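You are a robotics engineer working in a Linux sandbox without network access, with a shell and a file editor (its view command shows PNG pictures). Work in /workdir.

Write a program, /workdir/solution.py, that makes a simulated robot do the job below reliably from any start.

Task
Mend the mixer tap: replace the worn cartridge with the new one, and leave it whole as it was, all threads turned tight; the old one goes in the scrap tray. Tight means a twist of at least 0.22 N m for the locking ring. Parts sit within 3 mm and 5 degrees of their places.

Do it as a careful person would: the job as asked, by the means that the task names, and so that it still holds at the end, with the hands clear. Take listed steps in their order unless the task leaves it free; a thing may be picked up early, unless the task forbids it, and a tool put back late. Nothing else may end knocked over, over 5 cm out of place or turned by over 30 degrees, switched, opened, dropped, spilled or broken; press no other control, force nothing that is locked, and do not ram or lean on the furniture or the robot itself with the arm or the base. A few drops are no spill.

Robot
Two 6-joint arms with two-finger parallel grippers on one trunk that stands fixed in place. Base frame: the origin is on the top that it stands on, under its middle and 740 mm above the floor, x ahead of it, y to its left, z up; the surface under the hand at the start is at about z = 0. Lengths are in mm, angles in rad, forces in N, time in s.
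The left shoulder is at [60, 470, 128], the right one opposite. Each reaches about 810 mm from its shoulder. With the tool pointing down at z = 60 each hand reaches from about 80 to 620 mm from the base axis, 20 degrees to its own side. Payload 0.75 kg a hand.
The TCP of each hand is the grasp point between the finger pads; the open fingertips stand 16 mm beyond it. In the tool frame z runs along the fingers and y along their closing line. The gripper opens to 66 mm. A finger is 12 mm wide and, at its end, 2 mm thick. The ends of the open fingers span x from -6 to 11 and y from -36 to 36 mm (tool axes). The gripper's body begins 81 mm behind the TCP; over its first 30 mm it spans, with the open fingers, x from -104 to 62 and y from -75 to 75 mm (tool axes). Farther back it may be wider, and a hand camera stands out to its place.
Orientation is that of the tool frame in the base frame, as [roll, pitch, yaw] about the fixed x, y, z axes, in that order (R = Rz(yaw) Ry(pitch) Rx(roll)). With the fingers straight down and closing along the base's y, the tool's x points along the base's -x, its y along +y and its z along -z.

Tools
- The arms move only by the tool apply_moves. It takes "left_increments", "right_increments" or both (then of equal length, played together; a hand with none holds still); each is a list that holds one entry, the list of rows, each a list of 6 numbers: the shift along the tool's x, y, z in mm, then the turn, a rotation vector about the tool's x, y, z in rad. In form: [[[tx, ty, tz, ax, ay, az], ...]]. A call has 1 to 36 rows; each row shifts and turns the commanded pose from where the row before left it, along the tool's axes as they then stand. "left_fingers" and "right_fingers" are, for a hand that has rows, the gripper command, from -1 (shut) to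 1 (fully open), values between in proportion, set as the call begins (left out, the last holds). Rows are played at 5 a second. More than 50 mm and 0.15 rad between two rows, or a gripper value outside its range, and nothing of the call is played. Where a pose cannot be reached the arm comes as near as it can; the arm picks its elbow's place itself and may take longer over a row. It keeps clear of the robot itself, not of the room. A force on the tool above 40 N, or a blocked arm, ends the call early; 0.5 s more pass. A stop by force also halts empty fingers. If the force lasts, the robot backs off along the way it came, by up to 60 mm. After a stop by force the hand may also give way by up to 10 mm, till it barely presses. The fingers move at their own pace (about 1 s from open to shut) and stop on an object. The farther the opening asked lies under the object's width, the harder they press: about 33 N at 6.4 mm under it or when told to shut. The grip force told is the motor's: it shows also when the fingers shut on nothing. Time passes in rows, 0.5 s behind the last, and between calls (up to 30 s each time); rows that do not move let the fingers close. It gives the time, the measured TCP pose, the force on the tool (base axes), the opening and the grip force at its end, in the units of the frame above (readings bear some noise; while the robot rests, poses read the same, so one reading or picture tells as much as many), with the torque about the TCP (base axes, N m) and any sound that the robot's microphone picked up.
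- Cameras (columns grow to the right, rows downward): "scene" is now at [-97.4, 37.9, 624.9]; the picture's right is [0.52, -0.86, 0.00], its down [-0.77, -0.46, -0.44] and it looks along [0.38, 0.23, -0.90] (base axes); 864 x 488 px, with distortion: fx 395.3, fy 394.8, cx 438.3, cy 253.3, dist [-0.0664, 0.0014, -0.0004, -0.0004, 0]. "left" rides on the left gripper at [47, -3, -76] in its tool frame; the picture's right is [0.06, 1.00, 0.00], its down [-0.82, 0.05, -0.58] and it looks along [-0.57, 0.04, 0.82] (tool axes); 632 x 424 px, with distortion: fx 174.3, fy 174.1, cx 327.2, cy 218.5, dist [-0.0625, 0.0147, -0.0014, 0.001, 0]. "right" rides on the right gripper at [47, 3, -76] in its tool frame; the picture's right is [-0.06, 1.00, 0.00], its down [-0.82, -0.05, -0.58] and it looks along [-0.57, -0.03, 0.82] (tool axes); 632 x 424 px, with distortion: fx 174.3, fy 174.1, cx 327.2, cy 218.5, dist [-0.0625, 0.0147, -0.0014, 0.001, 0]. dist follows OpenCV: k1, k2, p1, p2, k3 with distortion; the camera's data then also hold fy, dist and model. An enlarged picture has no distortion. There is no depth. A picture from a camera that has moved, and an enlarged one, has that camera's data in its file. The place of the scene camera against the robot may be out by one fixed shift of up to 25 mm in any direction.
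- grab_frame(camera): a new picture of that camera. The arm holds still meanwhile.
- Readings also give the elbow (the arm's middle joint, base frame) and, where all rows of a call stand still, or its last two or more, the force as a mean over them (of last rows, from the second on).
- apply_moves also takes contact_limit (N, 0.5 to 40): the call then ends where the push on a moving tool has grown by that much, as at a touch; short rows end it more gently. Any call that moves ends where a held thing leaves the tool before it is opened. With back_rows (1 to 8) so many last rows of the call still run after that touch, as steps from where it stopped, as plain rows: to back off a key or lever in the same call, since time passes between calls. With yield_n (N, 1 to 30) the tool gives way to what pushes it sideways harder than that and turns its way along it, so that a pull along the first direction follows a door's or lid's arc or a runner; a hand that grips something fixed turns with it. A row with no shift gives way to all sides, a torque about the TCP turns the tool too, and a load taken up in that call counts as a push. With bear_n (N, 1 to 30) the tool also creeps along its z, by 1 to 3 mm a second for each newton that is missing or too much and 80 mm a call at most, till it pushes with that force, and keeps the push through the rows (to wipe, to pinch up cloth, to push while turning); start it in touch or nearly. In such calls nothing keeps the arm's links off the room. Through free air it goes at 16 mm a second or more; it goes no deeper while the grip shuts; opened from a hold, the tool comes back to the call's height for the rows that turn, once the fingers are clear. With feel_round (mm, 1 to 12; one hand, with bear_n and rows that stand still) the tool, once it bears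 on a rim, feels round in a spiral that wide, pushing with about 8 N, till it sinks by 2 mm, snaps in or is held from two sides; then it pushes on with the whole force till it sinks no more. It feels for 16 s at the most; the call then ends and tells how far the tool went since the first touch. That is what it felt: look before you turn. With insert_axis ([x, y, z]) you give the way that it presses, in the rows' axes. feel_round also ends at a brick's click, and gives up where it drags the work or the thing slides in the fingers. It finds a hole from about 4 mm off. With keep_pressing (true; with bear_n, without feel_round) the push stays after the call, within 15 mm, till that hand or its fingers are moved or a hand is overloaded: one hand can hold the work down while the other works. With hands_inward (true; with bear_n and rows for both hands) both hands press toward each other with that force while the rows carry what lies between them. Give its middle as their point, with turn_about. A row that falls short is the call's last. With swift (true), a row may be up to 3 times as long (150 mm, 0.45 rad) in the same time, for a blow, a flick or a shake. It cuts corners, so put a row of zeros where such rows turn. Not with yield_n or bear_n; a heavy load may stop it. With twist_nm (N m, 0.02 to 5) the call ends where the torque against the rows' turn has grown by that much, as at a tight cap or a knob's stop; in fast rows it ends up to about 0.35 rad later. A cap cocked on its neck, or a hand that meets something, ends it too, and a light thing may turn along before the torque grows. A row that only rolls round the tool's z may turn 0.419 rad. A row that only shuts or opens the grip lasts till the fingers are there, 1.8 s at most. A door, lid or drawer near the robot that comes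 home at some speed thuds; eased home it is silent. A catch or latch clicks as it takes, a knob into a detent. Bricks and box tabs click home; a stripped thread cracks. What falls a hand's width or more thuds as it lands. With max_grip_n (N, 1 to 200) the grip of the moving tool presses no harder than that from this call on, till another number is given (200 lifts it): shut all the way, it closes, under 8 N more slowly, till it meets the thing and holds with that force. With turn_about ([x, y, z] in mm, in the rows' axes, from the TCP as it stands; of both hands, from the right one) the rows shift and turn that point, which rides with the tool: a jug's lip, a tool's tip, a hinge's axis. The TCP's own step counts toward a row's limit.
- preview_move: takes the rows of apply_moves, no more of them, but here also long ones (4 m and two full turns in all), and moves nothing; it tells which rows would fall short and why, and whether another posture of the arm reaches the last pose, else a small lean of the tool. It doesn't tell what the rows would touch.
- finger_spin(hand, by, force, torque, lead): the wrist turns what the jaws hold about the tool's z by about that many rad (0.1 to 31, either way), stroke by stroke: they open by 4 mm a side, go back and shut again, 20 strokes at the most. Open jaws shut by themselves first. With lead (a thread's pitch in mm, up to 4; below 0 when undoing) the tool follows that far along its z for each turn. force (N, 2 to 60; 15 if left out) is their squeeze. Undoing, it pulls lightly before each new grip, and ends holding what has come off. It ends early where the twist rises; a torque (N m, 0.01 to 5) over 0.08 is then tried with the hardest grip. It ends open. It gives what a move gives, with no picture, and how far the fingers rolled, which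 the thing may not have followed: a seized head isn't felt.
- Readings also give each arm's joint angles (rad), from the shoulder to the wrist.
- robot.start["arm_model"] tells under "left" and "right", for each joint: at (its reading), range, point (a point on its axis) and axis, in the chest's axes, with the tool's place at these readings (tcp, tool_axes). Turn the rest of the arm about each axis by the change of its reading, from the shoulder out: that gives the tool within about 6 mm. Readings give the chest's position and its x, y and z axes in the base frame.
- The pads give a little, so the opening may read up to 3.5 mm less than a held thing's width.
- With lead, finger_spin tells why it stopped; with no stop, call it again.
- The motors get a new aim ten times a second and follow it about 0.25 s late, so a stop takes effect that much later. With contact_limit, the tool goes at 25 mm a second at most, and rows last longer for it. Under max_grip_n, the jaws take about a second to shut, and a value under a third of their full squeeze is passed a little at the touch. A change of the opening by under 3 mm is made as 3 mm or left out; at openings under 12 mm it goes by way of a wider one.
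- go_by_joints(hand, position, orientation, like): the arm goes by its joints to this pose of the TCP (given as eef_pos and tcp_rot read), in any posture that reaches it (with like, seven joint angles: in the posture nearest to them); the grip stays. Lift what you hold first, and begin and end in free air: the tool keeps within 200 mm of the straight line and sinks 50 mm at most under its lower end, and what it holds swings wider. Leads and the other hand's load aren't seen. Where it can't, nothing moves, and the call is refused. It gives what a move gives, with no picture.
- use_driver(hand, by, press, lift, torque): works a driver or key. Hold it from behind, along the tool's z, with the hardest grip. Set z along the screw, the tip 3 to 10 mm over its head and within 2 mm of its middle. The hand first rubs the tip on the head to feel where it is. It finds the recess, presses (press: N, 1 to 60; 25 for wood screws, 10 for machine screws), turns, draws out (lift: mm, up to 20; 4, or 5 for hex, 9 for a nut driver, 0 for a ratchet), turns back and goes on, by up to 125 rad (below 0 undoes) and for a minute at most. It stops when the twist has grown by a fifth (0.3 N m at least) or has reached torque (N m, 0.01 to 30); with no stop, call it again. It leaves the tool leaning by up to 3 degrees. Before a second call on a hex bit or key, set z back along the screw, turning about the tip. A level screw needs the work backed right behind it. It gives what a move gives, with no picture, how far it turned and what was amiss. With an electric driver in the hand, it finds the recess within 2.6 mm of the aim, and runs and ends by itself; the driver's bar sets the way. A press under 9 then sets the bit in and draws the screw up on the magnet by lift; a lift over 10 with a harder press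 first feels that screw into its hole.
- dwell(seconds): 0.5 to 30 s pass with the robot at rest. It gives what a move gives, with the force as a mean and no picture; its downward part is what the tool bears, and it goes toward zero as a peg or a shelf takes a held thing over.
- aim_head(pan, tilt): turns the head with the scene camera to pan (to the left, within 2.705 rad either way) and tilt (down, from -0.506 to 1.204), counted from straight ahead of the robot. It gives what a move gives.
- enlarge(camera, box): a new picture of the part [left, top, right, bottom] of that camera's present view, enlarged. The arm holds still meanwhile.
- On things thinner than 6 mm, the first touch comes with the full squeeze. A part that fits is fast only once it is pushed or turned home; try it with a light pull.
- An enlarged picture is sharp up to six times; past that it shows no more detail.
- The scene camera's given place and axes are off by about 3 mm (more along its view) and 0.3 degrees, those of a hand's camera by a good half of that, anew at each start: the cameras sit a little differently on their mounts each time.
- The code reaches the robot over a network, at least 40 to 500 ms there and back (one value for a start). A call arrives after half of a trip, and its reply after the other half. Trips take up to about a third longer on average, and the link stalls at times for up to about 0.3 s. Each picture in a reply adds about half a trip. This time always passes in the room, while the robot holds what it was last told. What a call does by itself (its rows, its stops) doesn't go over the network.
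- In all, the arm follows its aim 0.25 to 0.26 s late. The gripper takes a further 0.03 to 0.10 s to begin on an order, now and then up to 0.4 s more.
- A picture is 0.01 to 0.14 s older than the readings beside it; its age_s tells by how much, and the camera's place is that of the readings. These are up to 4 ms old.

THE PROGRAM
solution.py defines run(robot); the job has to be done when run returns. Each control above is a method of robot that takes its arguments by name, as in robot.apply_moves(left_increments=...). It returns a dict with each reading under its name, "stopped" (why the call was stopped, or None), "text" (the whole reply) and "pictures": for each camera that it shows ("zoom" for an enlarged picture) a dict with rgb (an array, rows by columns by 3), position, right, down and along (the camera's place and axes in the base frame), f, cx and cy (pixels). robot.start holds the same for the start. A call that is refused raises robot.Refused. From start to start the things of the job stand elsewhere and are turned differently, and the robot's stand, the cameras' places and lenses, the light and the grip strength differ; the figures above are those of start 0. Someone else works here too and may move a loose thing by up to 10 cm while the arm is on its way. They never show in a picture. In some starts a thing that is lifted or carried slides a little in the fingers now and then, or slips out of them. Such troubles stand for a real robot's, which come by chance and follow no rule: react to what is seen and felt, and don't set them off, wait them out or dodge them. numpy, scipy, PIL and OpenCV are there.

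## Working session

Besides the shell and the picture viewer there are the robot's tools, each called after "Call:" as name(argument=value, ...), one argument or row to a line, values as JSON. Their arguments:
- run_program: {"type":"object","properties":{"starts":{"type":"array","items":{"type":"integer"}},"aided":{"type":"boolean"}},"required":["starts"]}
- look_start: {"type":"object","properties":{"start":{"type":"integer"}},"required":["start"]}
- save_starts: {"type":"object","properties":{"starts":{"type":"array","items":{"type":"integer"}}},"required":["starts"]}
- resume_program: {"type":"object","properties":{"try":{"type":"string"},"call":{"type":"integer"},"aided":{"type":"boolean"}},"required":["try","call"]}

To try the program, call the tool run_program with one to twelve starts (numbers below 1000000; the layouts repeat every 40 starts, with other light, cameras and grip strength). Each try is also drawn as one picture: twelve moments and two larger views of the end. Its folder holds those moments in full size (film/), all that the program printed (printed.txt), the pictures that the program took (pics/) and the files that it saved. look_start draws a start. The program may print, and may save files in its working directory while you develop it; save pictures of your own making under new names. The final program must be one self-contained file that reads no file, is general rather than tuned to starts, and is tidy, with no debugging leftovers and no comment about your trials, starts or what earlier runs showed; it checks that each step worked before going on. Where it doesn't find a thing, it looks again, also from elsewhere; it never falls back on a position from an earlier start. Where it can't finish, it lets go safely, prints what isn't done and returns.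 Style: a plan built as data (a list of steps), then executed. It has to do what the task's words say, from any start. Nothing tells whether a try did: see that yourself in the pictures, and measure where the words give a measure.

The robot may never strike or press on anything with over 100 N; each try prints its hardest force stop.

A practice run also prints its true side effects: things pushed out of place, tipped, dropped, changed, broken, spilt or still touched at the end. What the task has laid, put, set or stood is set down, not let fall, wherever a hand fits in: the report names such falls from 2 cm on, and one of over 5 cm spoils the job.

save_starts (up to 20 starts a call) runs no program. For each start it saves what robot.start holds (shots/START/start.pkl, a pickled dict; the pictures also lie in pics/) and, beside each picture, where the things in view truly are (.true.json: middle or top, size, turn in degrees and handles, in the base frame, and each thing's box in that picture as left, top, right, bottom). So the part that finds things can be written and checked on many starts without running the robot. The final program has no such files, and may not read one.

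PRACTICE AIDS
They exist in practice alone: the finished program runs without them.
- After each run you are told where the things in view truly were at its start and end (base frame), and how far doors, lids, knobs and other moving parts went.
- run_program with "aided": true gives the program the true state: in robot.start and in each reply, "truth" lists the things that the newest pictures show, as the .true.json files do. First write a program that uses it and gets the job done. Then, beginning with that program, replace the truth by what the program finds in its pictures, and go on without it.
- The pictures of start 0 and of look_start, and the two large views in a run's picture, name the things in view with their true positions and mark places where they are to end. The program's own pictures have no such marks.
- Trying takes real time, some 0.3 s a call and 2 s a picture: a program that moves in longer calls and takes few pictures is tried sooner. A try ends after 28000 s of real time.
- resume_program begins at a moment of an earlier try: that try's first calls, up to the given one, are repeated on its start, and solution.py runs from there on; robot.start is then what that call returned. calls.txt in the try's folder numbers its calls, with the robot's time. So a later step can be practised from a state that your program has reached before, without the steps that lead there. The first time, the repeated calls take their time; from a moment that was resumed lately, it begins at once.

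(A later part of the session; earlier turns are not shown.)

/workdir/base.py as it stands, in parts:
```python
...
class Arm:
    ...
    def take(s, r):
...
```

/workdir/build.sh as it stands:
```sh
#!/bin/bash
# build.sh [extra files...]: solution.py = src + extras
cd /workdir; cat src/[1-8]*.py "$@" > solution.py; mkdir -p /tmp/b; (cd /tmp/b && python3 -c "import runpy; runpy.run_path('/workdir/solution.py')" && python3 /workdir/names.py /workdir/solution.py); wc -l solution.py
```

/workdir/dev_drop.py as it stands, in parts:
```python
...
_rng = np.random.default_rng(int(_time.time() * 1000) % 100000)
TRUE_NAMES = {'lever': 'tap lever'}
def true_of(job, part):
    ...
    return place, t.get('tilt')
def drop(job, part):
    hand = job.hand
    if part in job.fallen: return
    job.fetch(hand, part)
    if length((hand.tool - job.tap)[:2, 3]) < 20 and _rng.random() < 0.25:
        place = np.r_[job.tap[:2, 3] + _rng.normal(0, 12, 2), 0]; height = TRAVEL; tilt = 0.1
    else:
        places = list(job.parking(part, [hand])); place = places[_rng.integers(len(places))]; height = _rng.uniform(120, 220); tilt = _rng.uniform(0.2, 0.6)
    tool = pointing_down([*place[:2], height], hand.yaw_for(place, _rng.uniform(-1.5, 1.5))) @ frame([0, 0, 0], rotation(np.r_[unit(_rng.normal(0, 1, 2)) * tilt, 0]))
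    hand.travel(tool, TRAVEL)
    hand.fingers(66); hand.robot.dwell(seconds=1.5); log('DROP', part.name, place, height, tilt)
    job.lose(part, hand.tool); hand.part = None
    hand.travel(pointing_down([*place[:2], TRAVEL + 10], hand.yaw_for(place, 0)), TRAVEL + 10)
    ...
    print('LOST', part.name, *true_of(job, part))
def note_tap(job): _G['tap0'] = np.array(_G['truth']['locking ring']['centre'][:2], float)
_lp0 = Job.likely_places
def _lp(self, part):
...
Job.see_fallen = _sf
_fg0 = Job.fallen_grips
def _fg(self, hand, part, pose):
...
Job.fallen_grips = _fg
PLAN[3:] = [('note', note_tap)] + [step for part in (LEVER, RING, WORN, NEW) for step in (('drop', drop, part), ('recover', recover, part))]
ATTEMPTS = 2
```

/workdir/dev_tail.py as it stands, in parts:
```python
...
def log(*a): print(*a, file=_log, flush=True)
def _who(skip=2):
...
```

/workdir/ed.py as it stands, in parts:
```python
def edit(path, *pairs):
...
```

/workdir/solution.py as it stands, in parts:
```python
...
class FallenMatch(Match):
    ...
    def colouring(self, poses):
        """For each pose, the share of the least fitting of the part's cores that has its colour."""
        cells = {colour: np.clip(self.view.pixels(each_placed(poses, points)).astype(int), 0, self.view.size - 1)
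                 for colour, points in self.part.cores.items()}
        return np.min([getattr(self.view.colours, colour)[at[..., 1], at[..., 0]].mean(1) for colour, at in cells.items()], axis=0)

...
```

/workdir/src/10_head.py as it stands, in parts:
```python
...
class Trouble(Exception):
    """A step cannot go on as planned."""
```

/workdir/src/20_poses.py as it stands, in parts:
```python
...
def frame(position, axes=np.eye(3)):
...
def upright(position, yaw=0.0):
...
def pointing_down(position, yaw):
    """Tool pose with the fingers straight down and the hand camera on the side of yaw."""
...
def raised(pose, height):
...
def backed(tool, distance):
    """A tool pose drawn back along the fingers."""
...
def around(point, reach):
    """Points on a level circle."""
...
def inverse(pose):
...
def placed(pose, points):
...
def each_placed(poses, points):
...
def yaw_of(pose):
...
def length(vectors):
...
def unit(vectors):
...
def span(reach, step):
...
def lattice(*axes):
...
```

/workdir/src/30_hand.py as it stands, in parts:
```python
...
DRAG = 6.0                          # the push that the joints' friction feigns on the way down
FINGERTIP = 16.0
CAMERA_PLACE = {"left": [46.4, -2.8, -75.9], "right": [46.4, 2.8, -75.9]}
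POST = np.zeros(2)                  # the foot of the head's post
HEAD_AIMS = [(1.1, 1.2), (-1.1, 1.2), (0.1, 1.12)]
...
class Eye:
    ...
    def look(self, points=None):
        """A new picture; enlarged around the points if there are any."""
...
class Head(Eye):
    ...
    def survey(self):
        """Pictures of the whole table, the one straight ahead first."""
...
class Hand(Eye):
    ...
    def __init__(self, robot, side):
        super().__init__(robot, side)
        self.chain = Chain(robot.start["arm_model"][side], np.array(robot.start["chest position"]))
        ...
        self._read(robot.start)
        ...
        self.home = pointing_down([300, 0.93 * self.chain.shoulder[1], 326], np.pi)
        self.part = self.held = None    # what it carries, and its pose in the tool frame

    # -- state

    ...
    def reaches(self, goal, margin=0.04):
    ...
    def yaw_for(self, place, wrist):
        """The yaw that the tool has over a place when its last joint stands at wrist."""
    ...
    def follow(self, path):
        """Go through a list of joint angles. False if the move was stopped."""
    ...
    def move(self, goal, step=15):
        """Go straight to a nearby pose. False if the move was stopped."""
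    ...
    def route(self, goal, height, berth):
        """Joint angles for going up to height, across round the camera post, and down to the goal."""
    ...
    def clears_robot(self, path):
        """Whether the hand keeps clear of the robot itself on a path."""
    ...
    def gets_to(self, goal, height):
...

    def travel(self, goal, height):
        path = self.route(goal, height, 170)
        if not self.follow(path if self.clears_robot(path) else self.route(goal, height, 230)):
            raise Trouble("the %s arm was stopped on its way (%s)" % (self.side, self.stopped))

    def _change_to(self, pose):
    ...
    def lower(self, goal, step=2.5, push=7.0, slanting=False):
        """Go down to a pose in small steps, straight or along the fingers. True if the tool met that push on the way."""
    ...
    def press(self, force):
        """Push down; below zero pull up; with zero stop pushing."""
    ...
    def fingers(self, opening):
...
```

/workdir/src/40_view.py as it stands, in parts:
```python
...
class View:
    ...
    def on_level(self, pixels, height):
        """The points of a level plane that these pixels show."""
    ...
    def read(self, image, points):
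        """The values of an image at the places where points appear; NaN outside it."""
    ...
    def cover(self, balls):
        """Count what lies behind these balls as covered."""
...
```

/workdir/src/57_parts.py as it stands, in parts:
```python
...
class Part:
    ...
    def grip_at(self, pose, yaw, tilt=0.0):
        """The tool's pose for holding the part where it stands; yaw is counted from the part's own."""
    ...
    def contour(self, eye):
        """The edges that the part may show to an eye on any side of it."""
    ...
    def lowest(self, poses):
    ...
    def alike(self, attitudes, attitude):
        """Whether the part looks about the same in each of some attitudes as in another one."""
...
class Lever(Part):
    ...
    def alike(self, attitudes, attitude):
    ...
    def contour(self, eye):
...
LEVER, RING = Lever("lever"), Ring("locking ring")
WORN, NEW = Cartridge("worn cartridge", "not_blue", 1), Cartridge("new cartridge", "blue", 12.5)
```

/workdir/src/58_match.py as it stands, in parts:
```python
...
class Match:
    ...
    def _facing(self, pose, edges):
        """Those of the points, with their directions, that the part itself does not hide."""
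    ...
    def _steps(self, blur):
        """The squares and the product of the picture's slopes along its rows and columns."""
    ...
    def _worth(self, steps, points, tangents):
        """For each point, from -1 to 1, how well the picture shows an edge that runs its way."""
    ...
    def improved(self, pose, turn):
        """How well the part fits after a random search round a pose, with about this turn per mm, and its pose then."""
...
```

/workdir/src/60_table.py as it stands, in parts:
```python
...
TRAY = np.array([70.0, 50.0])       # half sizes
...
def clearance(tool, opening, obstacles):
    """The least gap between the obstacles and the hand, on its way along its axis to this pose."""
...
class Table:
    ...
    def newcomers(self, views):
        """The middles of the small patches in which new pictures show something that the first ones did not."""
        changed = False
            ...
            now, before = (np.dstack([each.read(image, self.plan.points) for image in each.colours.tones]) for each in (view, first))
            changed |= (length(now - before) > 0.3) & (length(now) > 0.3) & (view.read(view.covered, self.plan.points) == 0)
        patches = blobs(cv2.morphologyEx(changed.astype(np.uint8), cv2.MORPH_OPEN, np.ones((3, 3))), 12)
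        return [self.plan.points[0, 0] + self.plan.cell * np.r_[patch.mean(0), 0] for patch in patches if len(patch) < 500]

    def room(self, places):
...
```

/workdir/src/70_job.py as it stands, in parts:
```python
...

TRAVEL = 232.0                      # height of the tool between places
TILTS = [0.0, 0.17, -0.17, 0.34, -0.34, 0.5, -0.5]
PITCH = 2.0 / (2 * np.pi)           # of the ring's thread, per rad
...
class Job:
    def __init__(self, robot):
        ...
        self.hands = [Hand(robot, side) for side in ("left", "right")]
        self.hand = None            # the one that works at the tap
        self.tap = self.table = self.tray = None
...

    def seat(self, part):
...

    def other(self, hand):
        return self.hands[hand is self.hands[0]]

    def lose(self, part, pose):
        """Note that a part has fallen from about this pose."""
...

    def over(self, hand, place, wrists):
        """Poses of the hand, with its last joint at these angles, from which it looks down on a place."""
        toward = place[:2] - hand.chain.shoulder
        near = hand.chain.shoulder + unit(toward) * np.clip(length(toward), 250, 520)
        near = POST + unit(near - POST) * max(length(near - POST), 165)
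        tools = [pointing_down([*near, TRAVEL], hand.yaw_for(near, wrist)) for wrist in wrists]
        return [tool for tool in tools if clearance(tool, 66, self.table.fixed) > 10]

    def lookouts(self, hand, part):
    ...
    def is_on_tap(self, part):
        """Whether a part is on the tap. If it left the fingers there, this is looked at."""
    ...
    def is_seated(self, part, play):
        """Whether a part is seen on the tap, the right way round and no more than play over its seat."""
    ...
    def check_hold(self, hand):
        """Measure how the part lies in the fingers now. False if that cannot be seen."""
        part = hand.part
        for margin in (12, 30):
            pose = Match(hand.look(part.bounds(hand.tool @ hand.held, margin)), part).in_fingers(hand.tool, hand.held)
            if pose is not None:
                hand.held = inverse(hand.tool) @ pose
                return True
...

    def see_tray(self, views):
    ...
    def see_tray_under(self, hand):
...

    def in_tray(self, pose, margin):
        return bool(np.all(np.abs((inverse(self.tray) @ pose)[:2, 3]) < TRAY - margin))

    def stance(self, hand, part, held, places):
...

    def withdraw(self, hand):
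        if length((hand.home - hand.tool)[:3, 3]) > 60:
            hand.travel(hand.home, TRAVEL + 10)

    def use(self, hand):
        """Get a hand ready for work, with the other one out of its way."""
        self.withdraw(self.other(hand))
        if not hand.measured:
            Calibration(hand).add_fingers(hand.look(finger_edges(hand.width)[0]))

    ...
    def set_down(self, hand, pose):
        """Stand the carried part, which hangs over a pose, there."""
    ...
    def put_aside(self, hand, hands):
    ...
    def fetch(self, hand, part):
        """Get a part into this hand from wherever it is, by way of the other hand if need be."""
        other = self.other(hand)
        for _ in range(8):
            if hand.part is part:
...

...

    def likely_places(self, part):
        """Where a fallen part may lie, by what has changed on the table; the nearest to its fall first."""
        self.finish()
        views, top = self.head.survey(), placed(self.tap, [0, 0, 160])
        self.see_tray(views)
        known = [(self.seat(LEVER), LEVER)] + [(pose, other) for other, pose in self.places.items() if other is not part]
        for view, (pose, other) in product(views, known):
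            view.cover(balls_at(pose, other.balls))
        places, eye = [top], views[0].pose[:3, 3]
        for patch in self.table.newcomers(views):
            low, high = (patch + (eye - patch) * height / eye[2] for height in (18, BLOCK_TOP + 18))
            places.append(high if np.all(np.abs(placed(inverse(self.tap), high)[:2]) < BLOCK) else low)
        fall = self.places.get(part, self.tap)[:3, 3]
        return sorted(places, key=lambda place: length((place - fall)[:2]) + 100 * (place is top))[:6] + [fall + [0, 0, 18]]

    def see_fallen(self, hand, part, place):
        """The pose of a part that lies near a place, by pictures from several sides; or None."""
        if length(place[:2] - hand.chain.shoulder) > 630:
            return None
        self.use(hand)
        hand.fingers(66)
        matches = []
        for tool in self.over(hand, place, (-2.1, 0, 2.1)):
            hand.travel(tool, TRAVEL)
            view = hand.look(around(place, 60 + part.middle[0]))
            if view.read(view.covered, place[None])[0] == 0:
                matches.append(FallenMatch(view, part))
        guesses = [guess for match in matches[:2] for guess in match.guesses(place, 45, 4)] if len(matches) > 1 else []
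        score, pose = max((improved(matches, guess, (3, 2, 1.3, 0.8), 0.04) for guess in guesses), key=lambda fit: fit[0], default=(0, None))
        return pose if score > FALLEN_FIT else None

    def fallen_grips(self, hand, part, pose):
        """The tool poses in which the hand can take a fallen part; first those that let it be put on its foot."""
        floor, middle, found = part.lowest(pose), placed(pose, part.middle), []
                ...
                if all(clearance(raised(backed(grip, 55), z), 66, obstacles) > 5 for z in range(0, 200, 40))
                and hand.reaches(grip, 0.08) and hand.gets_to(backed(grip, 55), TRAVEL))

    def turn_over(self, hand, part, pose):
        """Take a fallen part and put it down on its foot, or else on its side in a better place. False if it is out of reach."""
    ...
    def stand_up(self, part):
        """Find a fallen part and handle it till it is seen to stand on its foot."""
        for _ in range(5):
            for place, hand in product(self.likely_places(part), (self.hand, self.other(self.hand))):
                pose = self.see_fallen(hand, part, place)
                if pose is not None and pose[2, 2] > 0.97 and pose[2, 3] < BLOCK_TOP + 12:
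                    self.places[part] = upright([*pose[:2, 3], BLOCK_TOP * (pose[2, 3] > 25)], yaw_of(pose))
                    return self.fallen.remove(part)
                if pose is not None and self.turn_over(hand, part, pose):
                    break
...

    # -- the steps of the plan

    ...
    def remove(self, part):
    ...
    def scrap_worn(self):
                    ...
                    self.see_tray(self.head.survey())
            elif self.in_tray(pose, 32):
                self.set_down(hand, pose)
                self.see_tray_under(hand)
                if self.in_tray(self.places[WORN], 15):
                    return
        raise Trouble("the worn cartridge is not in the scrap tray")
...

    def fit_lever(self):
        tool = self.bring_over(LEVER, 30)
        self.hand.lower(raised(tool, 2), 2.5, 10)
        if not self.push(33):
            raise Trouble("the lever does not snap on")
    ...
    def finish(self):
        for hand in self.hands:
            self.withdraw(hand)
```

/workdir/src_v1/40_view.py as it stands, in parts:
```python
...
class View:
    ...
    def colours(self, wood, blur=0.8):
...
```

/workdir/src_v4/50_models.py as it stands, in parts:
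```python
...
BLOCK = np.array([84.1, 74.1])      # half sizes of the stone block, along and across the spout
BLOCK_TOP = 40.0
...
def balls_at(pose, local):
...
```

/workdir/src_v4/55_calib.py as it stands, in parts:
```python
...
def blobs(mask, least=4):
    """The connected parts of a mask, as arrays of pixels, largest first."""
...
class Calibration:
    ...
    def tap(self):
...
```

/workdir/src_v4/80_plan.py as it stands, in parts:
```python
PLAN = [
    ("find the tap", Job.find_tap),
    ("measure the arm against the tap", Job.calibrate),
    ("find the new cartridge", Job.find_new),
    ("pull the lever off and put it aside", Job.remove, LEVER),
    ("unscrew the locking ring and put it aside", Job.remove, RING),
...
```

```bash
cd /workdir && cat > src/59_fallen.py <<'EOF'
FALLEN_FIT = 0.42
MIDDLE = 18.0                       # about how high the middle of a fallen part lies


class FallenMatch(Match):
    """Lays the outline of a part that may lie any way up over a picture. It lies on a floor, give or take some slack."""

    def __init__(self, view, part, floor, slack):
        super().__init__(view, part)
        self.floor, self.slack = floor, slack

    def _contour(self, pose):
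        return (values[::3] for values in self._facing(pose, self.part.contour((inverse(pose) @ self.view.pose)[:3, 3])))

    def colouring(self, poses):
        """For each pose, the share of the least fitting of the part's cores that has its colour."""
        cells = {colour: np.clip(self.view.pixels(each_placed(poses, points)).astype(int), 0, self.view.size - 1)
                 for colour, points in self.part.cores.items()}
        return np.min([getattr(self.view.colours, colour)[at[..., 1], at[..., 0]].mean(1) for colour, at in cells.items()], axis=0)

    def fits(self, pose, poses, step):
        points, tangents = self._contour(pose)
        steps = self._steps(0.5 * step / self.grain(pose))
        worth = self._worth(steps, each_placed(poses, points), tangents @ poses[:, :3, :3].swapaxes(1, 2))
        astray = np.maximum(np.abs(self.part.lowest(poses) - self.floor) - self.slack, 0)
        return worth.mean(1) + 0.2 * self.colouring(poses) - 0.05 * astray

    def guesses(self, place, reach):
        """For each attitude, the pose with the part's middle within reach of a place that fits best, and a score for it."""
        view, grain = self.view, self.grain(frame(place))
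        xx, xy, yy = np.moveaxis(self._steps(1.2 / grain), -1, 0)
        margin = int(reach / grain) + 1
        edges = np.pad(np.complex64((yy - xx - 2j * xy) / (xx + yy + 0.01)), margin)    # with twice their direction as phase
        shifts, stride = (lattice(span(reach, 2), span(reach, 2)) / grain).astype(int), [1, edges.shape[1]]
        for axes in self.part.attitudes:
            pose = frame(place - axes @ self.part.middle, axes)
            pose = raised(pose, self.floor - self.part.lowest(pose))
            middle, (points, tangents) = placed(pose, self.part.middle), self._contour(pose)
            pixels = view.pixels(placed(pose, points))
            along = np.complex64(unit(view.pixels(placed(pose, points + 0.1 * tangents)) - pixels) @ [1, -1j])
            cells = (np.clip(pixels.round().astype(int), 0, view.size - 1) + margin) @ stride
            worth = (edges.take(cells + (shifts @ stride)[:, None]) @ along ** 2).real
            pose = frame(view.on_level(view.pixels(middle) + shifts[worth.argmax()], middle[2])[0] - middle) @ pose
            yield pose, worth.max() / len(points) + 0.3 * self.colouring(pose[None])[0]


class Sighting:
    """What pictures from several sides show of a part that lies any way up near a place."""

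    def __init__(self, part, place, slack):
        self.part, self.place, self.floor, self.slack = part, place, place[2] - MIDDLE, slack
        self.matches, self.guesses = [], []
        self.score = self.pose = None

    def add(self, hand, reach):
        """Take a picture, in which the part's middle lies within reach of the place."""
        view = hand.look(around(self.place, reach + 30 + self.part.middle[0]))
        self.matches.append(FallenMatch(view, self.part, self.floor, self.slack))
        self.guesses.append(list(zip(*self.matches[-1].guesses(self.place, reach))))

    def _fit(self, number):
        """How well all the pictures agree on one of the guessed attitudes, and the pose; its place is that in the last picture."""
        worths, poses = zip(*(match.improved(poses[number], 0.04) for match, (poses, _) in zip(self.matches, self.guesses)))
        middles = placed_middles = each_placed(np.array(poses), np.array([self.part.middle]))[:, 0]
        axes = Rotation.from_matrix(np.array(poses)[:, :3, :3]).mean().as_matrix()
        doubt = 0.02 * max(length(middles - middles.mean(0)).max() - 4, 0) + 0.003 * (middles[-1, 2] - self.place[2])
        return np.mean(worths) - doubt, frame(middles[-1] - axes @ self.part.middle, axes)

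    def settle(self):
        """Find the pose that fits all the pictures best."""
        scores, fits = np.sum([scores for _, scores in self.guesses], axis=0), []
        while len(fits) < 5 and scores.max() > -np.inf:
            fits.append(self._fit(scores.argmax()))
            scores[self.part.alike(self.part.attitudes, self.part.attitudes[scores.argmax()])] = -np.inf
        self.score, self.pose = max(fits, key=lambda fit: fit[0])


EOF
python3 - <<'EOF'
from ed import edit
edit('src/59_fallen.py',("middles = placed_middles = each","middles = each"))
edit('src/30_hand.py',
("""FINGERTIP = 16.0
""","""FINGERTIP = 16.0
TRAVEL = 232.0                      # height of the tool between places
"""),
("""        self.part = self.held = None    # what it carries, and its pose in the tool frame
""","""        self.part = self.held = None    # what it carries, and its pose in the tool frame
        self.other = None
"""),
("""    def travel(self, goal, height):
        path = self.route(goal, height, 170)
        if not self.follow(path if self.clears_robot(path) else self.route(goal, height, 230)):
            raise Trouble("the %s arm was stopped on its way (%s)" % (self.side, self.stopped))
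""","""    def _go(self, goal, height):
        path = self.route(goal, height, 170)
        if not self.follow(path if self.clears_robot(path) else self.route(goal, height, 230)):
            raise Trouble("the %s arm was stopped on its way (%s)" % (self.side, self.stopped))

    def withdraw(self):
        if length((self.home - self.tool)[:3, 3]) > 60:
            self._go(self.home, TRAVEL + 10)

    def travel(self, goal, height):
        self.other.withdraw()
        self._go(goal, height)
"""))
edit('src/60_table.py',
("""        patches = blobs(cv2.morphologyEx(changed.astype(np.uint8), cv2.MORPH_OPEN, np.ones((3, 3))), 12)
        return [self.plan.points[0, 0] + self.plan.cell * np.r_[patch.mean(0), 0] for patch in patches if len(patch) < 500]
""","""        for patch in blobs(cv2.morphologyEx(changed.astype(np.uint8), cv2.MORPH_OPEN, np.ones((3, 3))), 12):
            places = self.plan.points[0, 0] + self.plan.cell * np.pad(patch, [(0, 0), (0, 1)])
            while 12 <= len(places) < 600:
                distances = length(places - places[:, None])
                densest = np.exp(-(distances / 25) ** 2).sum(1).argmax()
                yield places[densest]
                places = places[distances[densest] > 55]
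"""),
("""            changed |= (length(now - before) > 0.3) & (length(now) > 0.3) & (view.read(view.covered, self.plan.points) == 0)
""","""            open_to_view = view.read(view.covered | view.colours.red, self.plan.points) == 0
            changed |= (length(now - before) > 0.3) & (length(now) > 0.3) & open_to_view
"""),
('''"""The middles of the small patches in which new pictures show something that the first ones did not."""''','''"""The places at which new pictures show something small that the first ones did not."""'''))

s=open('src/70_job.py').read()
a=s.index("    def likely_places(self, part):"); b=s.index("    def fallen_grips(self, hand, part, pose):")
s=s[:a]+'''    def likely_places(self, part):
        """Where the middle of a fallen part may lie: where the table has changed, then where the head does not see."""
        self.finish()
        views = self.head.survey()
        self.see_tray(views)
        known = [(self.seat(LEVER), LEVER)] + [(pose, other) for other, pose in self.places.items() if other is not part]
        for view, (pose, other) in product(views, known):
            view.cover(balls_at(pose, other.balls))
        eye, fall = views[0].pose[:3, 3], self.places.get(part, self.tap)[:3, 3]
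        patches = sorted(self.table.newcomers(views), key=lambda patch: length(patch - fall))[:7]
        for patch in patches + [eye + (fall - eye) * eye[2] / (eye[2] - height) for height in (20, 130)]:
            for floor, side in ((0, 1), (BLOCK_TOP, -1)):
                place = np.r_[(patch + (eye - patch) * (floor + MIDDLE) / eye[2])[:2], floor + MIDDLE]
                if side * (np.abs(placed(inverse(self.tap), place)[:2]) - BLOCK).max() > -12:
                    yield place
        yield placed(self.tap, [0, 0, 160])

    def see_fallen(self, hand, part, place):
        """The sighting of a part that lies near a place, or None."""
        high = place[2] > BLOCK_TOP + 50
        tools = self.over(hand, place, (-2.1, 0, 2.1), 10 if high else 70)
        if len(tools) < 2 or length(place[:2] - hand.chain.shoulder) > 630:
            return None
        self.use(hand)
        hand.fingers(66)
        sighting = Sighting(part, place, 25 if high else 3 if hand is self.hand else 8)
        for tool in tools:
            hand.travel(tool, TRAVEL)
            sighting.add(hand, 45)
        sighting.settle()
        return sighting if sighting.score > FALLEN_FIT else None

'''+s[b:]
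a=s.index("    def turn_over(self, hand, part, pose):"); b=s.index("    # -- the steps of the plan")
s=s[:a]+'''    def close_in(self, hand, sighting):
        """Go to a fallen part and look again. Gives the grip for it, or None if it is out of reach."""
        part = sighting.part
        for _ in range(3):
            pose = sighting.pose
            grip = next(self.fallen_grips(hand, part, pose), None)
            if grip is None:
                break
            hand.travel(backed(grip, 55), TRAVEL)
            sighting.place = np.r_[placed(pose, part.middle)[:2], sighting.place[2]]
            sighting.add(hand, 20)
            sighting.settle()
            if part.alike(sighting.pose[:3, :3], pose[:3, :3]):
                return frame(placed(sighting.pose, [0, 0, part.waists[0]]) - placed(pose, [0, 0, part.waists[0]])) @ grip
        return None

    def turn_over(self, hand, sighting):
        """Take a fallen part and put it down on its foot, or else on its side in a better place. False if it is out of reach."""
        part, grip = sighting.part, self.close_in(hand, sighting)
        if grip is None:
            return False
        hand.move(backed(grip, 45))
        hand.settle(backed(grip, 40), 1.0)
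        if not hand.lower(grip, 3, slanting=True):
            hand.settle(grip, 1.0)
        hand.press(0)
        if hand.fingers(0) < 25:
            raise Trouble("the fingers missed the %s" % part.name)
        hand.part, hand.held = part, inverse(hand.tool) @ sighting.pose
        hand.move(raised(hand.tool, 10), 3)
        hand.move(backed(hand.tool, 50))
        self.put_aside(hand, [self.hand, hand])
        return True

    def stand_up(self, part):
        """Find a fallen part and handle it till it is seen to stand on its foot. The worn cartridge may also lie in the tray."""
        for _ in range(5):
            for place, hand in product(self.likely_places(part), (self.hand, self.hand.other)):
                sighting = self.see_fallen(hand, part, place)
                if sighting is None:
                    continue
                pose = self.places[part] = sighting.pose
                if pose[2, 2] > 0.97 and sighting.floor <= BLOCK_TOP:
                    self.places[part] = upright([*pose[:2, 3], sighting.floor], yaw_of(pose))
                    return self.fallen.remove(part)
                if part is WORN and self.is_scrapped():
                    return self.fallen.remove(part)
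                if self.turn_over(hand, sighting):
                    break
            else:
                raise Trouble("the %s has fallen where it cannot be seen or reached" % part.name)
        raise Trouble("the %s does not stay on its foot" % part.name)

'''+s[b:]
open('src/70_job.py','w').write(s)
edit('src/70_job.py',
("""TRAVEL = 232.0                      # height of the tool between places
""",""),
("""        self.hand = None            # the one""","""        self.hands[0].other, self.hands[1].other = self.hands[::-1]
        self.hand = None            # the one"""),
("""    def other(self, hand):
        return self.hands[hand is self.hands[0]]

""",""),
("""    def over(self, hand, place, wrists):
        \"\"\"Poses of the hand, with its last joint at these angles, from which it looks down on a place.\"\"\"
        toward = place[:2] - hand.chain.shoulder
        near = hand.chain.shoulder + unit(toward) * np.clip(length(toward), 250, 520)
        near = POST + unit(near - POST) * max(length(near - POST), 165)
        tools = [pointing_down([*near, TRAVEL], hand.yaw_for(near, wrist)) for wrist in wrists]
        return [tool for tool in tools if clearance(tool, 66, self.table.fixed) > 10]
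""","""    def over(self, hand, place, wrists, back=0):
        \"\"\"Poses of the hand, with its last joint at these angles, that look down on a place from about that far back.\"\"\"
        tools = []
        for wrist in wrists:
            options = []
            for distance, berth in product((back, 0), (165, 210)):
                toward = placed(upright(place, hand.yaw_for(place, wrist)), [distance, 0, 0])[:2] - hand.chain.shoulder
                near = hand.chain.shoulder + unit(toward) * np.clip(length(toward), 250, 520)
                near = POST + unit(near - POST) * max(length(near - POST), berth)
                options.append(pointing_down([*near, TRAVEL], hand.yaw_for(near, wrist)))
            tools += [tool for tool in options if clearance(tool, 66, self.table.fixed) > 10][:1]
        return tools
"""),
("""    def in_tray(self, pose, margin):
        return bool(np.all(np.abs((inverse(self.tray) @ pose)[:2, 3]) < TRAY - margin))
""","""    def in_tray(self, place, margin):
        return self.tray is not None and bool(np.all(np.abs(placed(inverse(self.tray), place)[:2]) < TRAY - margin))

    def is_scrapped(self):
        return self.in_tray(placed(self.places[WORN], WORN.middle), 15)
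"""),
("""    def withdraw(self, hand):
        if length((hand.home - hand.tool)[:3, 3]) > 60:
            hand.travel(hand.home, TRAVEL + 10)

    def use(self, hand):
        \"\"\"Get a hand ready for work, with the other one out of its way.\"\"\"
        self.withdraw(self.other(hand))
""","""    def use(self, hand):
        \"\"\"Get a hand ready for work: empty, and with its camera measured.\"\"\"
        if hand.part is not None:
            self.put_aside(hand, [hand])
"""),
("""        part = hand.part
        hand.move(raised(pose, 12) @ inverse(hand.held), 6)
        hand.settle(raised(pose, 10) @ inverse(hand.held), 1.5, 3)
        if not hand.lower(raised(pose, -12) @ inverse(hand.held), 2) or (hand.tool @ hand.held)[2, 3] > pose[2, 3] + 8:
""","""        part, doubt = hand.part, 24 if hand.part in self.fallen else 10
        hand.move(raised(pose, doubt + 2) @ inverse(hand.held), 6)
        hand.settle(raised(pose, doubt) @ inverse(hand.held), 1.5, 3)
        if not hand.lower(raised(pose, -doubt - 2) @ inverse(hand.held), 2) or (hand.tool @ hand.held)[2, 3] > pose[2, 3] + doubt - 2:
"""),
("""        other = self.other(hand)
        for _ in range(8):""","""        other = hand.other
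        for _ in range(8):"""),
("""                and hand.reaches(grip, 0.08) and hand.gets_to(backed(grip, 55), TRAVEL))""",
 """                and hand.reaches(grip, 0.08) and hand.gets_to(backed(grip, 55), TRAVEL) and hand.gets_to(grip, TRAVEL))"""),
("""        for _ in range(5):
            plain = inverse(WORN.grip_at(np.eye(4), 0))
            able = [hand for hand in (self.hand, self.other(self.hand)) if""","""        for _ in range(5):
            if WORN in self.fallen and not self.is_on_tap(WORN):
                self.stand_up(WORN)
                if self.is_scrapped():
                    return
            plain = inverse(WORN.grip_at(np.eye(4), 0))
            able = [hand for hand in (self.hand, self.hand.other) if"""),
("""            elif self.in_tray(pose, 32):
                self.set_down(hand, pose)
                self.see_tray_under(hand)
                if self.in_tray(self.places[WORN], 15):
""","""            elif self.in_tray(pose[:3, 3], 32):
                self.set_down(hand, pose)
                self.see_tray_under(hand)
                if self.is_scrapped():
"""),
("""            self.withdraw(hand)
""","""            hand.withdraw()
"""),
("""    def fit_lever(self):
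""","""    def fit_lever(self):
        if self.is_on_tap(LEVER) and self.is_seated(LEVER, 2):
            return
"""))
EOF
grep -n "self.other(\|withdraw\|\.use(" src/*.py
```

```text
src/30_hand.py:292:    def withdraw(self):
src/30_hand.py:297:        self.other.withdraw()
src/70_job.py:99:        self.use(self.hand)
src/70_job.py:164:        self.use(hand)
src/70_job.py:270:        self.use(hand)
src/70_job.py:314:        self.use(hand)
src/70_job.py:474:        self.use(hand)
src/70_job.py:678:            hand.withdraw()
```

```bash
cd /workdir && python3 - <<'EOF'
from ed import edit
edit('src/70_job.py',
("""        if self.is_on_tap(LEVER) and self.is_seated(LEVER, 2):
            return
""",""),
("""        \"\"\"Get a hand ready for work: empty, and with its camera measured.\"\"\"
""","""        \"\"\"Get a hand ready for work: empty, with its camera measured and the other hand out of its way.\"\"\"
        hand.other.withdraw()
"""),
("eye, fall = views[0].pose[:3, 3], self.places.get(part, self.tap)[:3, 3]","eye, fall = views[0].pose[:3, 3], self.places.get(part, self.tap)[:3, 3] * [1, 1, 0]"))
s=open('dev_drop.py').read()
a=s.index("_lp0 = Job.likely_places"); b=s.index("_fg0 = Job.fallen_grips")
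open('dev_fall.py','w').write('''
# ================= development: log the recovery of fallen parts
TRUE_NAMES = {'lever': 'tap lever'}
def true_of(job, part):
    t = _G['truth'].get(TRUE_NAMES.get(part.name, part.name))
    if t is None or 'tap0' not in _G: return np.zeros(3), None
    place = np.array(t['centre'], float); place[:2] += job.tap[:2, 3] - _G['tap0']
    return place, t.get('tilt')
_fn0 = Job.find_new
def _fn(job):
    if 'locking ring' in _G['truth']: _G['tap0'] = np.array(_G['truth']['locking ring']['centre'][:2], float)
    _fn0(job)
PLAN[2] = (PLAN[2][0], _fn)
_lp0 = Job.likely_places
def _lp(self, part):
    places = list(_lp0(self, part)); log('%4d LIKELY %s' % (_G['n'], part.name), *[p.round() for p in places], 'TRUE', *true_of(self, part)); return places
Job.likely_places = _lp
_add0 = Sighting.add
def _add(self, hand, reach):
    _add0(self, hand, reach); self.rec = getattr(self, 'rec', []) + [(self.matches[-1].view.n, self.place.copy(), reach)]; self.side = hand.side
Sighting.add = _add
_st0 = Sighting.settle
def _st(self):
    t = _time.process_time(); _st0(self); pose, part = self.pose, self.part; true, tilt = true_of(_G['job'], part)
    _G['matches'].append(dict(n=self.rec[-1][0], kind='fallen', rec=self.rec, part=part.name, slack=self.slack, pose=pose, share=self.score, true=true, tilt=tilt, side=self.side, who=_who(2))); _pickle.dump(_G['matches'], open('matches.pkl', 'wb'))
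    text = 'at %s tilt %.0f low %.1f err %s' % (pose[:3, 3].round(), np.degrees(np.arccos(np.clip(pose[2, 2], -1, 1))), part.lowest(pose), (placed(pose, [38, 0, 22.5] if part is LEVER else [0, 0, part.height / 2]) - true).round())
    log('%4d SEEN%d %s %s near %s score %.2f %s TRUE %s %s (%.0f s)' % (_G['n'], len(self.rec), self.side, part.name, self.place.round(), self.score, text, true.round(), tilt, _time.process_time() - t))
Sighting.settle = _st
'''+s[b:s.index("PLAN[3:] =")])
s=s[:a]+s[s.index("PLAN[3:] ="):]
s=s[:s.index("TRUE_NAMES")]+s[s.index("def drop(job"):]
s=s.replace("def note_tap(job): _G['tap0'] = np.array(_G['truth']['locking ring']['centre'][:2], float)\n","").replace("[('note', note_tap)] + ","")
s=s.replace("place = places[_rng.integers(len(places))];","place = places[_rng.integers(len(places))]; place = place + (job.tap[:3, 3] - place) * _rng.uniform(0, 0.7) * (_rng.random() < 0.6);").replace("height = _rng.uniform(120, 220);","height = _rng.uniform(120, 220) if length(place - job.tap[:3, 3]) > 230 else TRAVEL + 20;")
s=s.replace("tilt = _rng.uniform(0.2, 0.6)","tilt = _rng.uniform(0.2, 0.6) if height < TRAVEL else _rng.uniform(0.05, 0.25)")
open('dev_drop.py','w').write(s)
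EOF
cat dev_drop.py; ./build.sh dev_tail.py dev_fall.py dev_drop.py; df -h /workdir | tail -1
```

```text
# ================= development: drop parts on purpose and let the program recover them
_rng = np.random.default_rng(int(_time.time() * 1000) % 100000)
def drop(job, part):
    hand = job.hand
    if part in job.fallen: return
    job.fetch(hand, part)
    if length((hand.tool - job.tap)[:2, 3]) < 20 and _rng.random() < 0.25:
        place = np.r_[job.tap[:2, 3] + _rng.normal(0, 12, 2), 0]; height = TRAVEL; tilt = 0.1
    else:
        places = list(job.parking(part, [hand])); place = places[_rng.integers(len(places))]; place = place + (job.tap[:3, 3] - place) * _rng.uniform(0, 0.7) * (_rng.random() < 0.6); height = _rng.uniform(120, 220) if length(place - job.tap[:3, 3]) > 230 else TRAVEL + 20; tilt = _rng.uniform(0.2, 0.6) if height < TRAVEL else _rng.uniform(0.05, 0.25)
    tool = pointing_down([*place[:2], height], hand.yaw_for(place, _rng.uniform(-1.5, 1.5))) @ frame([0, 0, 0], rotation(np.r_[unit(_rng.normal(0, 1, 2)) * tilt, 0]))
    hand.travel(tool, TRAVEL)
    hand.fingers(66); hand.robot.dwell(seconds=1.5); log('DROP', part.name, place, height, tilt)
    job.lose(part, hand.tool); hand.part = None
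    hand.travel(pointing_down([*place[:2], TRAVEL + 10], hand.yaw_for(place, 0)), TRAVEL + 10)
def recover(job, part):
    for k in range(2):
        try:
            if not job.is_on_tap(part): job.stand_up(part)
            print('RECOVERED', part.name, true_of(job, part)[1], _G['clock']); return
        except Trouble as t:
            print('recover:', t); attempt(job.hand.robot, job.free_hands)
    print('LOST', part.name, *true_of(job, part))
PLAN[3:] = [step for part in (LEVER, RING, WORN, NEW) for step in (('drop', drop, part), ('recover', recover, part))]
ATTEMPTS = 2
2242 solution.py
/dev/vda        252G  2.6G   79G   4% /
```

Call:
run_program(
  starts=[166,167,168,169,170,171,172,173],
  aided=true,
)

```text
start 166: the program ran to its end; ended at 1523 s after 979 calls; force stops 0; side effects: mx cartridge was dropped, not set down; mx ring was dropped, not set down; mx worn was dropped, not set down; mx lever was dropped, not set down; picture: runs/027_start166/film.png
truly, at the start (base frame, mm): new cartridge middle [169.0, 197.0, 34.0], turned 134.0 degrees; locking ring middle [320.0, 20.0, 141.0], turned -90.0 degrees; tap lever middle [320.0, 58.0, 177.0], turned -90.0 degrees; tray top [310.0, 290.0, 4.0], turned -55.0 degrees; scrap tray middle [310.0, 290.0, 13.0], turned -55.0 degrees
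truly, at the end (base frame, mm): new cartridge middle [166.0, 52.0, 34.0], turned 118.0 degrees; locking ring middle [460.0, 377.0, 12.0], turned -22.0 degrees; tap lever middle [192.0, 164.0, 16.0], turned -153.0 degrees; worn cartridge middle [319.0, 474.0, 34.0], turned -35.0 degrees; tray top [310.0, 290.0, 4.0], turned -55.0 degrees; scrap tray middle [310.0, 290.0, 13.0], turned -55.0 degrees
recover: the right arm was stopped on its way (stopped in row 4 (right hand): the held thing left the tool; the commanded pose is now the measured one)
solution.py:1095: RuntimeWarning: Mean of empty slice.
  return self._worth(steps, each_placed(poses, points), tangents @ poses[:, :3, :3].swapaxes(1, 2)).mean(1)
  ret = um.true_divide(
recover: the lever slipped out
LOST lever [184.19 157.45  16.  ] 174
RECOVERED locking ring 0 723.5
RECOVERED worn cartridge 0 1227.8
RECOVERED new cartridge 0 1522.7
The tap is mended.
calls 979 clock 1522.7 real 1344 MB 428

start 167: the program ran to its end; ended at 2095 s after 1346 calls; force stops 0; side effects: mx lever on the floor; picture: runs/027_start167/film.png
truly, at the start (base frame, mm): new cartridge middle [67.0, 171.0, 34.0], turned 161.0 degrees; locking ring middle [170.0, -30.0, 141.0], turned -90.0 degrees; tap lever middle [170.0, 8.0, 177.0], turned -90.0 degrees; tray top [202.0, 343.0, 4.0], turned -121.0 degrees; scrap tray middle [202.0, 343.0, 13.0], turned -121.0 degrees
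truly, at the end (base frame, mm): new cartridge middle [455.0, 505.0, 18.0], turned 146.0 degrees; locking ring middle [352.0, 283.0, 12.0], turned -73.0 degrees; tap lever middle [130.0, -52.0, -722.0], turned -150.0 degrees; worn cartridge middle [-29.0, 301.0, 18.0], turned 154.0 degrees; tray top [202.0, 343.0, 4.0], turned -121.0 degrees; leaflet middle [461.0, -42.0, 133.0], turned -88.0 degrees; scrap tray middle [202.0, 343.0, 13.0], turned -121.0 degrees
recover: the lever has fallen where it cannot be seen or reached
recover: the lever has fallen where it cannot be seen or reached
LOST lever [ 138.62  -47.62 -722.  ] 90
RECOVERED locking ring 0 575.2
recover: the worn cartridge does not stay on its foot
recover: the worn cartridge does not stay on its foot
LOST worn cartridge [-21.38 306.38  50.  ] 92
recover: the new cartridge slipped out
recover: the new cartridge has fallen where it cannot be seen or reached
LOST new cartridge [463.62 509.38  18.  ] 90
The tap is mended.
calls 1346 clock 2094.3 real 1694 MB 408

start 168: the program ran to its end; ended at 2051 s after 1189 calls; force stops 0; side effects: none; picture: runs/027_start168/film.png
truly, at the start (base frame, mm): new cartridge middle [75.0, 299.0, 34.0], turned -66.0 degrees; locking ring middle [170.0, -30.0, 141.0], turned -90.0 degrees; tap lever middle [170.0, 8.0, 177.0], turned -90.0 degrees; tray top [54.0, 147.0, 4.0], turned -15.0 degrees; leaflet middle [383.0, 68.0, 133.0], turned -75.0 degrees; scrap tray middle [54.0, 147.0, 13.0], turned -15.0 degrees
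truly, at the end (base frame, mm): new cartridge middle [75.0, 299.0, 34.0], turned -66.0 degrees; locking ring middle [167.0, -19.0, 162.0], turned -177.0 degrees; tap lever middle [-142.0, 127.0, 23.0], turned 59.0 degrees; worn cartridge middle [170.0, -30.0, 146.0], turned -88.0 degrees; tray top [54.0, 147.0, 4.0], turned -15.0 degrees
Trouble: the left arm was stopped on its way (out of reach).
recover: the lever does not stay on its foot
RECOVERED lever 0 998.3
recover: the left arm was stopped on its way (out of reach)
recover: the locking ring has fallen where it cannot be seen or reached
LOST locking ring [161.78 -21.04 162.  ] 41
Trouble: the worn cartridge is not to be seen on the tap.
Trouble: the worn cartridge is not to be seen on the tap.
Not done: drop; recover; drop; recover.
calls 1189 clock 2051.3 real 1693 MB 403

start 169: the program ran to its end; ended at 1289 s after 747 calls; force stops 0; side effects: none; picture: runs/027_start169/film.png
truly, at the start (base frame, mm): new cartridge middle [60.0, 233.0, 34.0], turned -3.0 degrees; locking ring middle [170.0, -30.0, 141.0], turned -90.0 degrees; tap lever middle [170.0, 8.0, 177.0], turned -90.0 degrees; tray top [217.0, 315.0, 4.0], turned -71.0 degrees; scrap tray middle [217.0, 315.0, 13.0], turned -71.0 degrees
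truly, at the end (base frame, mm): new cartridge middle [457.0, 324.0, 34.0], turned 54.0 degrees; locking ring middle [-133.0, 136.0, 12.0], turned -78.0 degrees; tap lever middle [-14.0, 177.0, 23.0], turned 135.0 degrees; worn cartridge middle [163.0, -16.0, 159.0], turned -77.0 degrees; tray top [217.0, 315.0, 4.0], turned -71.0 degrees; scrap tray middle [217.0, 315.0, 13.0], turned -71.0 degrees; leaflet middle [368.0, -61.0, 133.0], turned -95.0 degrees
RECOVERED lever 0 229.9
recover: the left arm was stopped on its way (stopped in row 9 (left hand): the held thing left the tool; the commanded pose is now the measured one)
RECOVERED locking ring 0 685.8
recover: the worn cartridge has fallen where it cannot be seen or reached
recover: the worn cartridge has fallen where it cannot be seen or reached
LOST worn cartridge [158.45 -14.05 159.  ] 51
RECOVERED new cartridge 0 1288.1
The tap is mended.
calls 747 clock 1288.1 real 1136 MB 381

start 170: the program ran to its end; ended at 1853 s after 1201 calls; force stops 0; side effects: mx worn was dropped, not set down; mx lever was dropped, not set down; mx ring was dropped, not set down; picture: runs/027_start170/film.png
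truly, at the start (base frame, mm): new cartridge middle [191.0, 194.0, 34.0], turned 179.0 degrees; locking ring middle [220.0, 20.0, 141.0], turned -90.0 degrees; tap lever middle [220.0, 58.0, 177.0], turned -90.0 degrees; tray top [331.0, 407.0, 4.0], turned -59.0 degrees; scrap tray middle [331.0, 407.0, 13.0], turned -59.0 degrees; leaflet middle [519.0, 76.0, 133.0], turned -76.0 degrees
truly, at the end (base frame, mm): new cartridge middle [7.0, 171.0, 34.0], turned 112.0 degrees; locking ring middle [80.0, 107.0, 12.0], turned -121.0 degrees; tap lever middle [332.0, 139.0, 17.0], turned 114.0 degrees; worn cartridge middle [59.0, 226.0, 34.0], turned 50.0 degrees; tray top [331.0, 407.0, 4.0], turned -59.0 degrees
solution.py:1095: RuntimeWarning: Mean of empty slice.
  return self._worth(steps, each_placed(poses, points), tangents @ poses[:, :3, :3].swapaxes(1, 2)).mean(1)
  ret = um.true_divide(
recover: the lever slipped out
recover: the lever does not stay on its foot
LOST lever [330.77 144.1   48.  ] 88
RECOVERED locking ring 0 1224.6
recover: the fingers missed the worn cartridge
RECOVERED worn cartridge 0 1772.0
RECOVERED new cartridge 0 1852.5
The tap is mended.
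calls 1201 clock 1852.5 real 1606 MB 408

start 171: the program ran to its end; ended at 1025 s after 565 calls; force stops 0; side effects: mx ring was dropped, not set down; mx worn was dropped, not set down; mx lever was dropped, not set down; picture: runs/027_start171/film.png
truly, at the start (base frame, mm): new cartridge middle [191.0, 366.0, 34.0], turned -80.0 degrees; locking ring middle [320.0, 20.0, 141.0], turned -90.0 degrees; tap lever middle [320.0, 58.0, 177.0], turned -90.0 degrees; tray top [326.0, 263.0, 4.0], turned -76.0 degrees; scrap tray middle [326.0, 263.0, 13.0], turned -76.0 degrees; leaflet middle [600.0, 130.0, 133.0], turned -81.0 degrees
truly, at the end (base frame, mm): new cartridge middle [404.0, 562.0, 34.0], turned -95.0 degrees; locking ring middle [438.0, 434.0, 12.0], turned -39.0 degrees; tap lever middle [122.0, 143.0, 23.0], turned 12.0 degrees; worn cartridge middle [199.0, 255.0, 34.0], turned -166.0 degrees; tray top [326.0, 263.0, 4.0], turned -76.0 degrees; scrap tray middle [326.0, 263.0, 13.0], turned -76.0 degrees; shelf stud box middle [110.0, 670.0, 14.0], turned -172.0 degrees
RECOVERED lever 0 300.6
RECOVERED locking ring 0 701.7
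RECOVERED worn cartridge 0 929.9
RECOVERED new cartridge 0 1023.9
The tap is mended.
calls 565 clock 1023.9 real 960 MB 421

start 172: the program ran to its end; ended at 680 s after 473 calls; force stops 0; side effects: mx worn was dropped, not set down; mx lever was dropped, not set down; mx cartridge was dropped, not set down; picture: runs/027_start172/film.png
truly, at the start (base frame, mm): new cartridge middle [163.0, 41.0, 34.0], turned 60.0 degrees; locking ring middle [80.0, 180.0, 141.0], turned 90.0 degrees; tap lever middle [80.0, 142.0, 177.0], turned 90.0 degrees; tray top [79.0, -175.0, 4.0], turned 92.0 degrees; shelf stud box middle [290.0, -470.0, 14.0], turned 8.0 degrees
truly, at the end (base frame, mm): new cartridge middle [228.0, 294.0, 34.0], turned -82.0 degrees; locking ring middle [267.0, 100.0, 12.0], turned 28.0 degrees; tap lever middle [343.0, 297.0, 23.0], turned 123.0 degrees; worn cartridge middle [288.0, 453.0, 34.0], turned -164.0 degrees; tray top [79.0, -175.0, 4.0], turned 92.0 degrees; shelf stud box middle [290.0, -470.0, 14.0], turned 8.0 degrees; leaflet middle [-186.0, 138.0, 133.0], turned 96.0 degrees
RECOVERED lever 0 107.5
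RECOVERED locking ring 0 246.5
RECOVERED worn cartridge 0 403.9
RECOVERED new cartridge 0 679.3
The tap is mended.
calls 473 clock 679.3 real 725 MB 406

start 173: the program ran to its end; ended at 1928 s after 1015 calls; force stops 0; side effects: mx lever on the floor; mx cartridge was dropped, not set down; mx lever was dropped, not set down; mx worn was dropped, not set down; picture: runs/027_start173/film.png
truly, at the start (base frame, mm): new cartridge middle [61.0, 242.0, 34.0], turned -179.0 degrees; locking ring middle [170.0, -30.0, 141.0], turned -90.0 degrees; tap lever middle [170.0, 8.0, 177.0], turned -90.0 degrees; tray top [285.0, 341.0, 4.0], turned -73.0 degrees; scrap tray middle [285.0, 341.0, 13.0], turned -73.0 degrees
truly, at the end (base frame, mm): new cartridge middle [49.0, 187.0, 34.0], turned 145.0 degrees; locking ring middle [288.0, 179.0, 12.0], turned -114.0 degrees; worn cartridge middle [-136.0, 149.0, 34.0], turned -137.0 degrees; tray top [287.0, 341.0, 4.0], turned -72.0 degrees; scrap tray middle [287.0, 341.0, 13.0], turned -72.0 degrees
recover: the lever has fallen where it cannot be seen or reached
recover: the lever has fallen where it cannot be seen or reached
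LOST lever [-938.67 -150.97 -722.  ] 90
RECOVERED locking ring 0 1415.7
recover: the left arm was stopped on its way (out of reach)
RECOVERED worn cartridge 0 1743.0
RECOVERED new cartridge 0 1927.9
The tap is mended.
calls 1015 clock 1927.9 real 1509 MB 427
```

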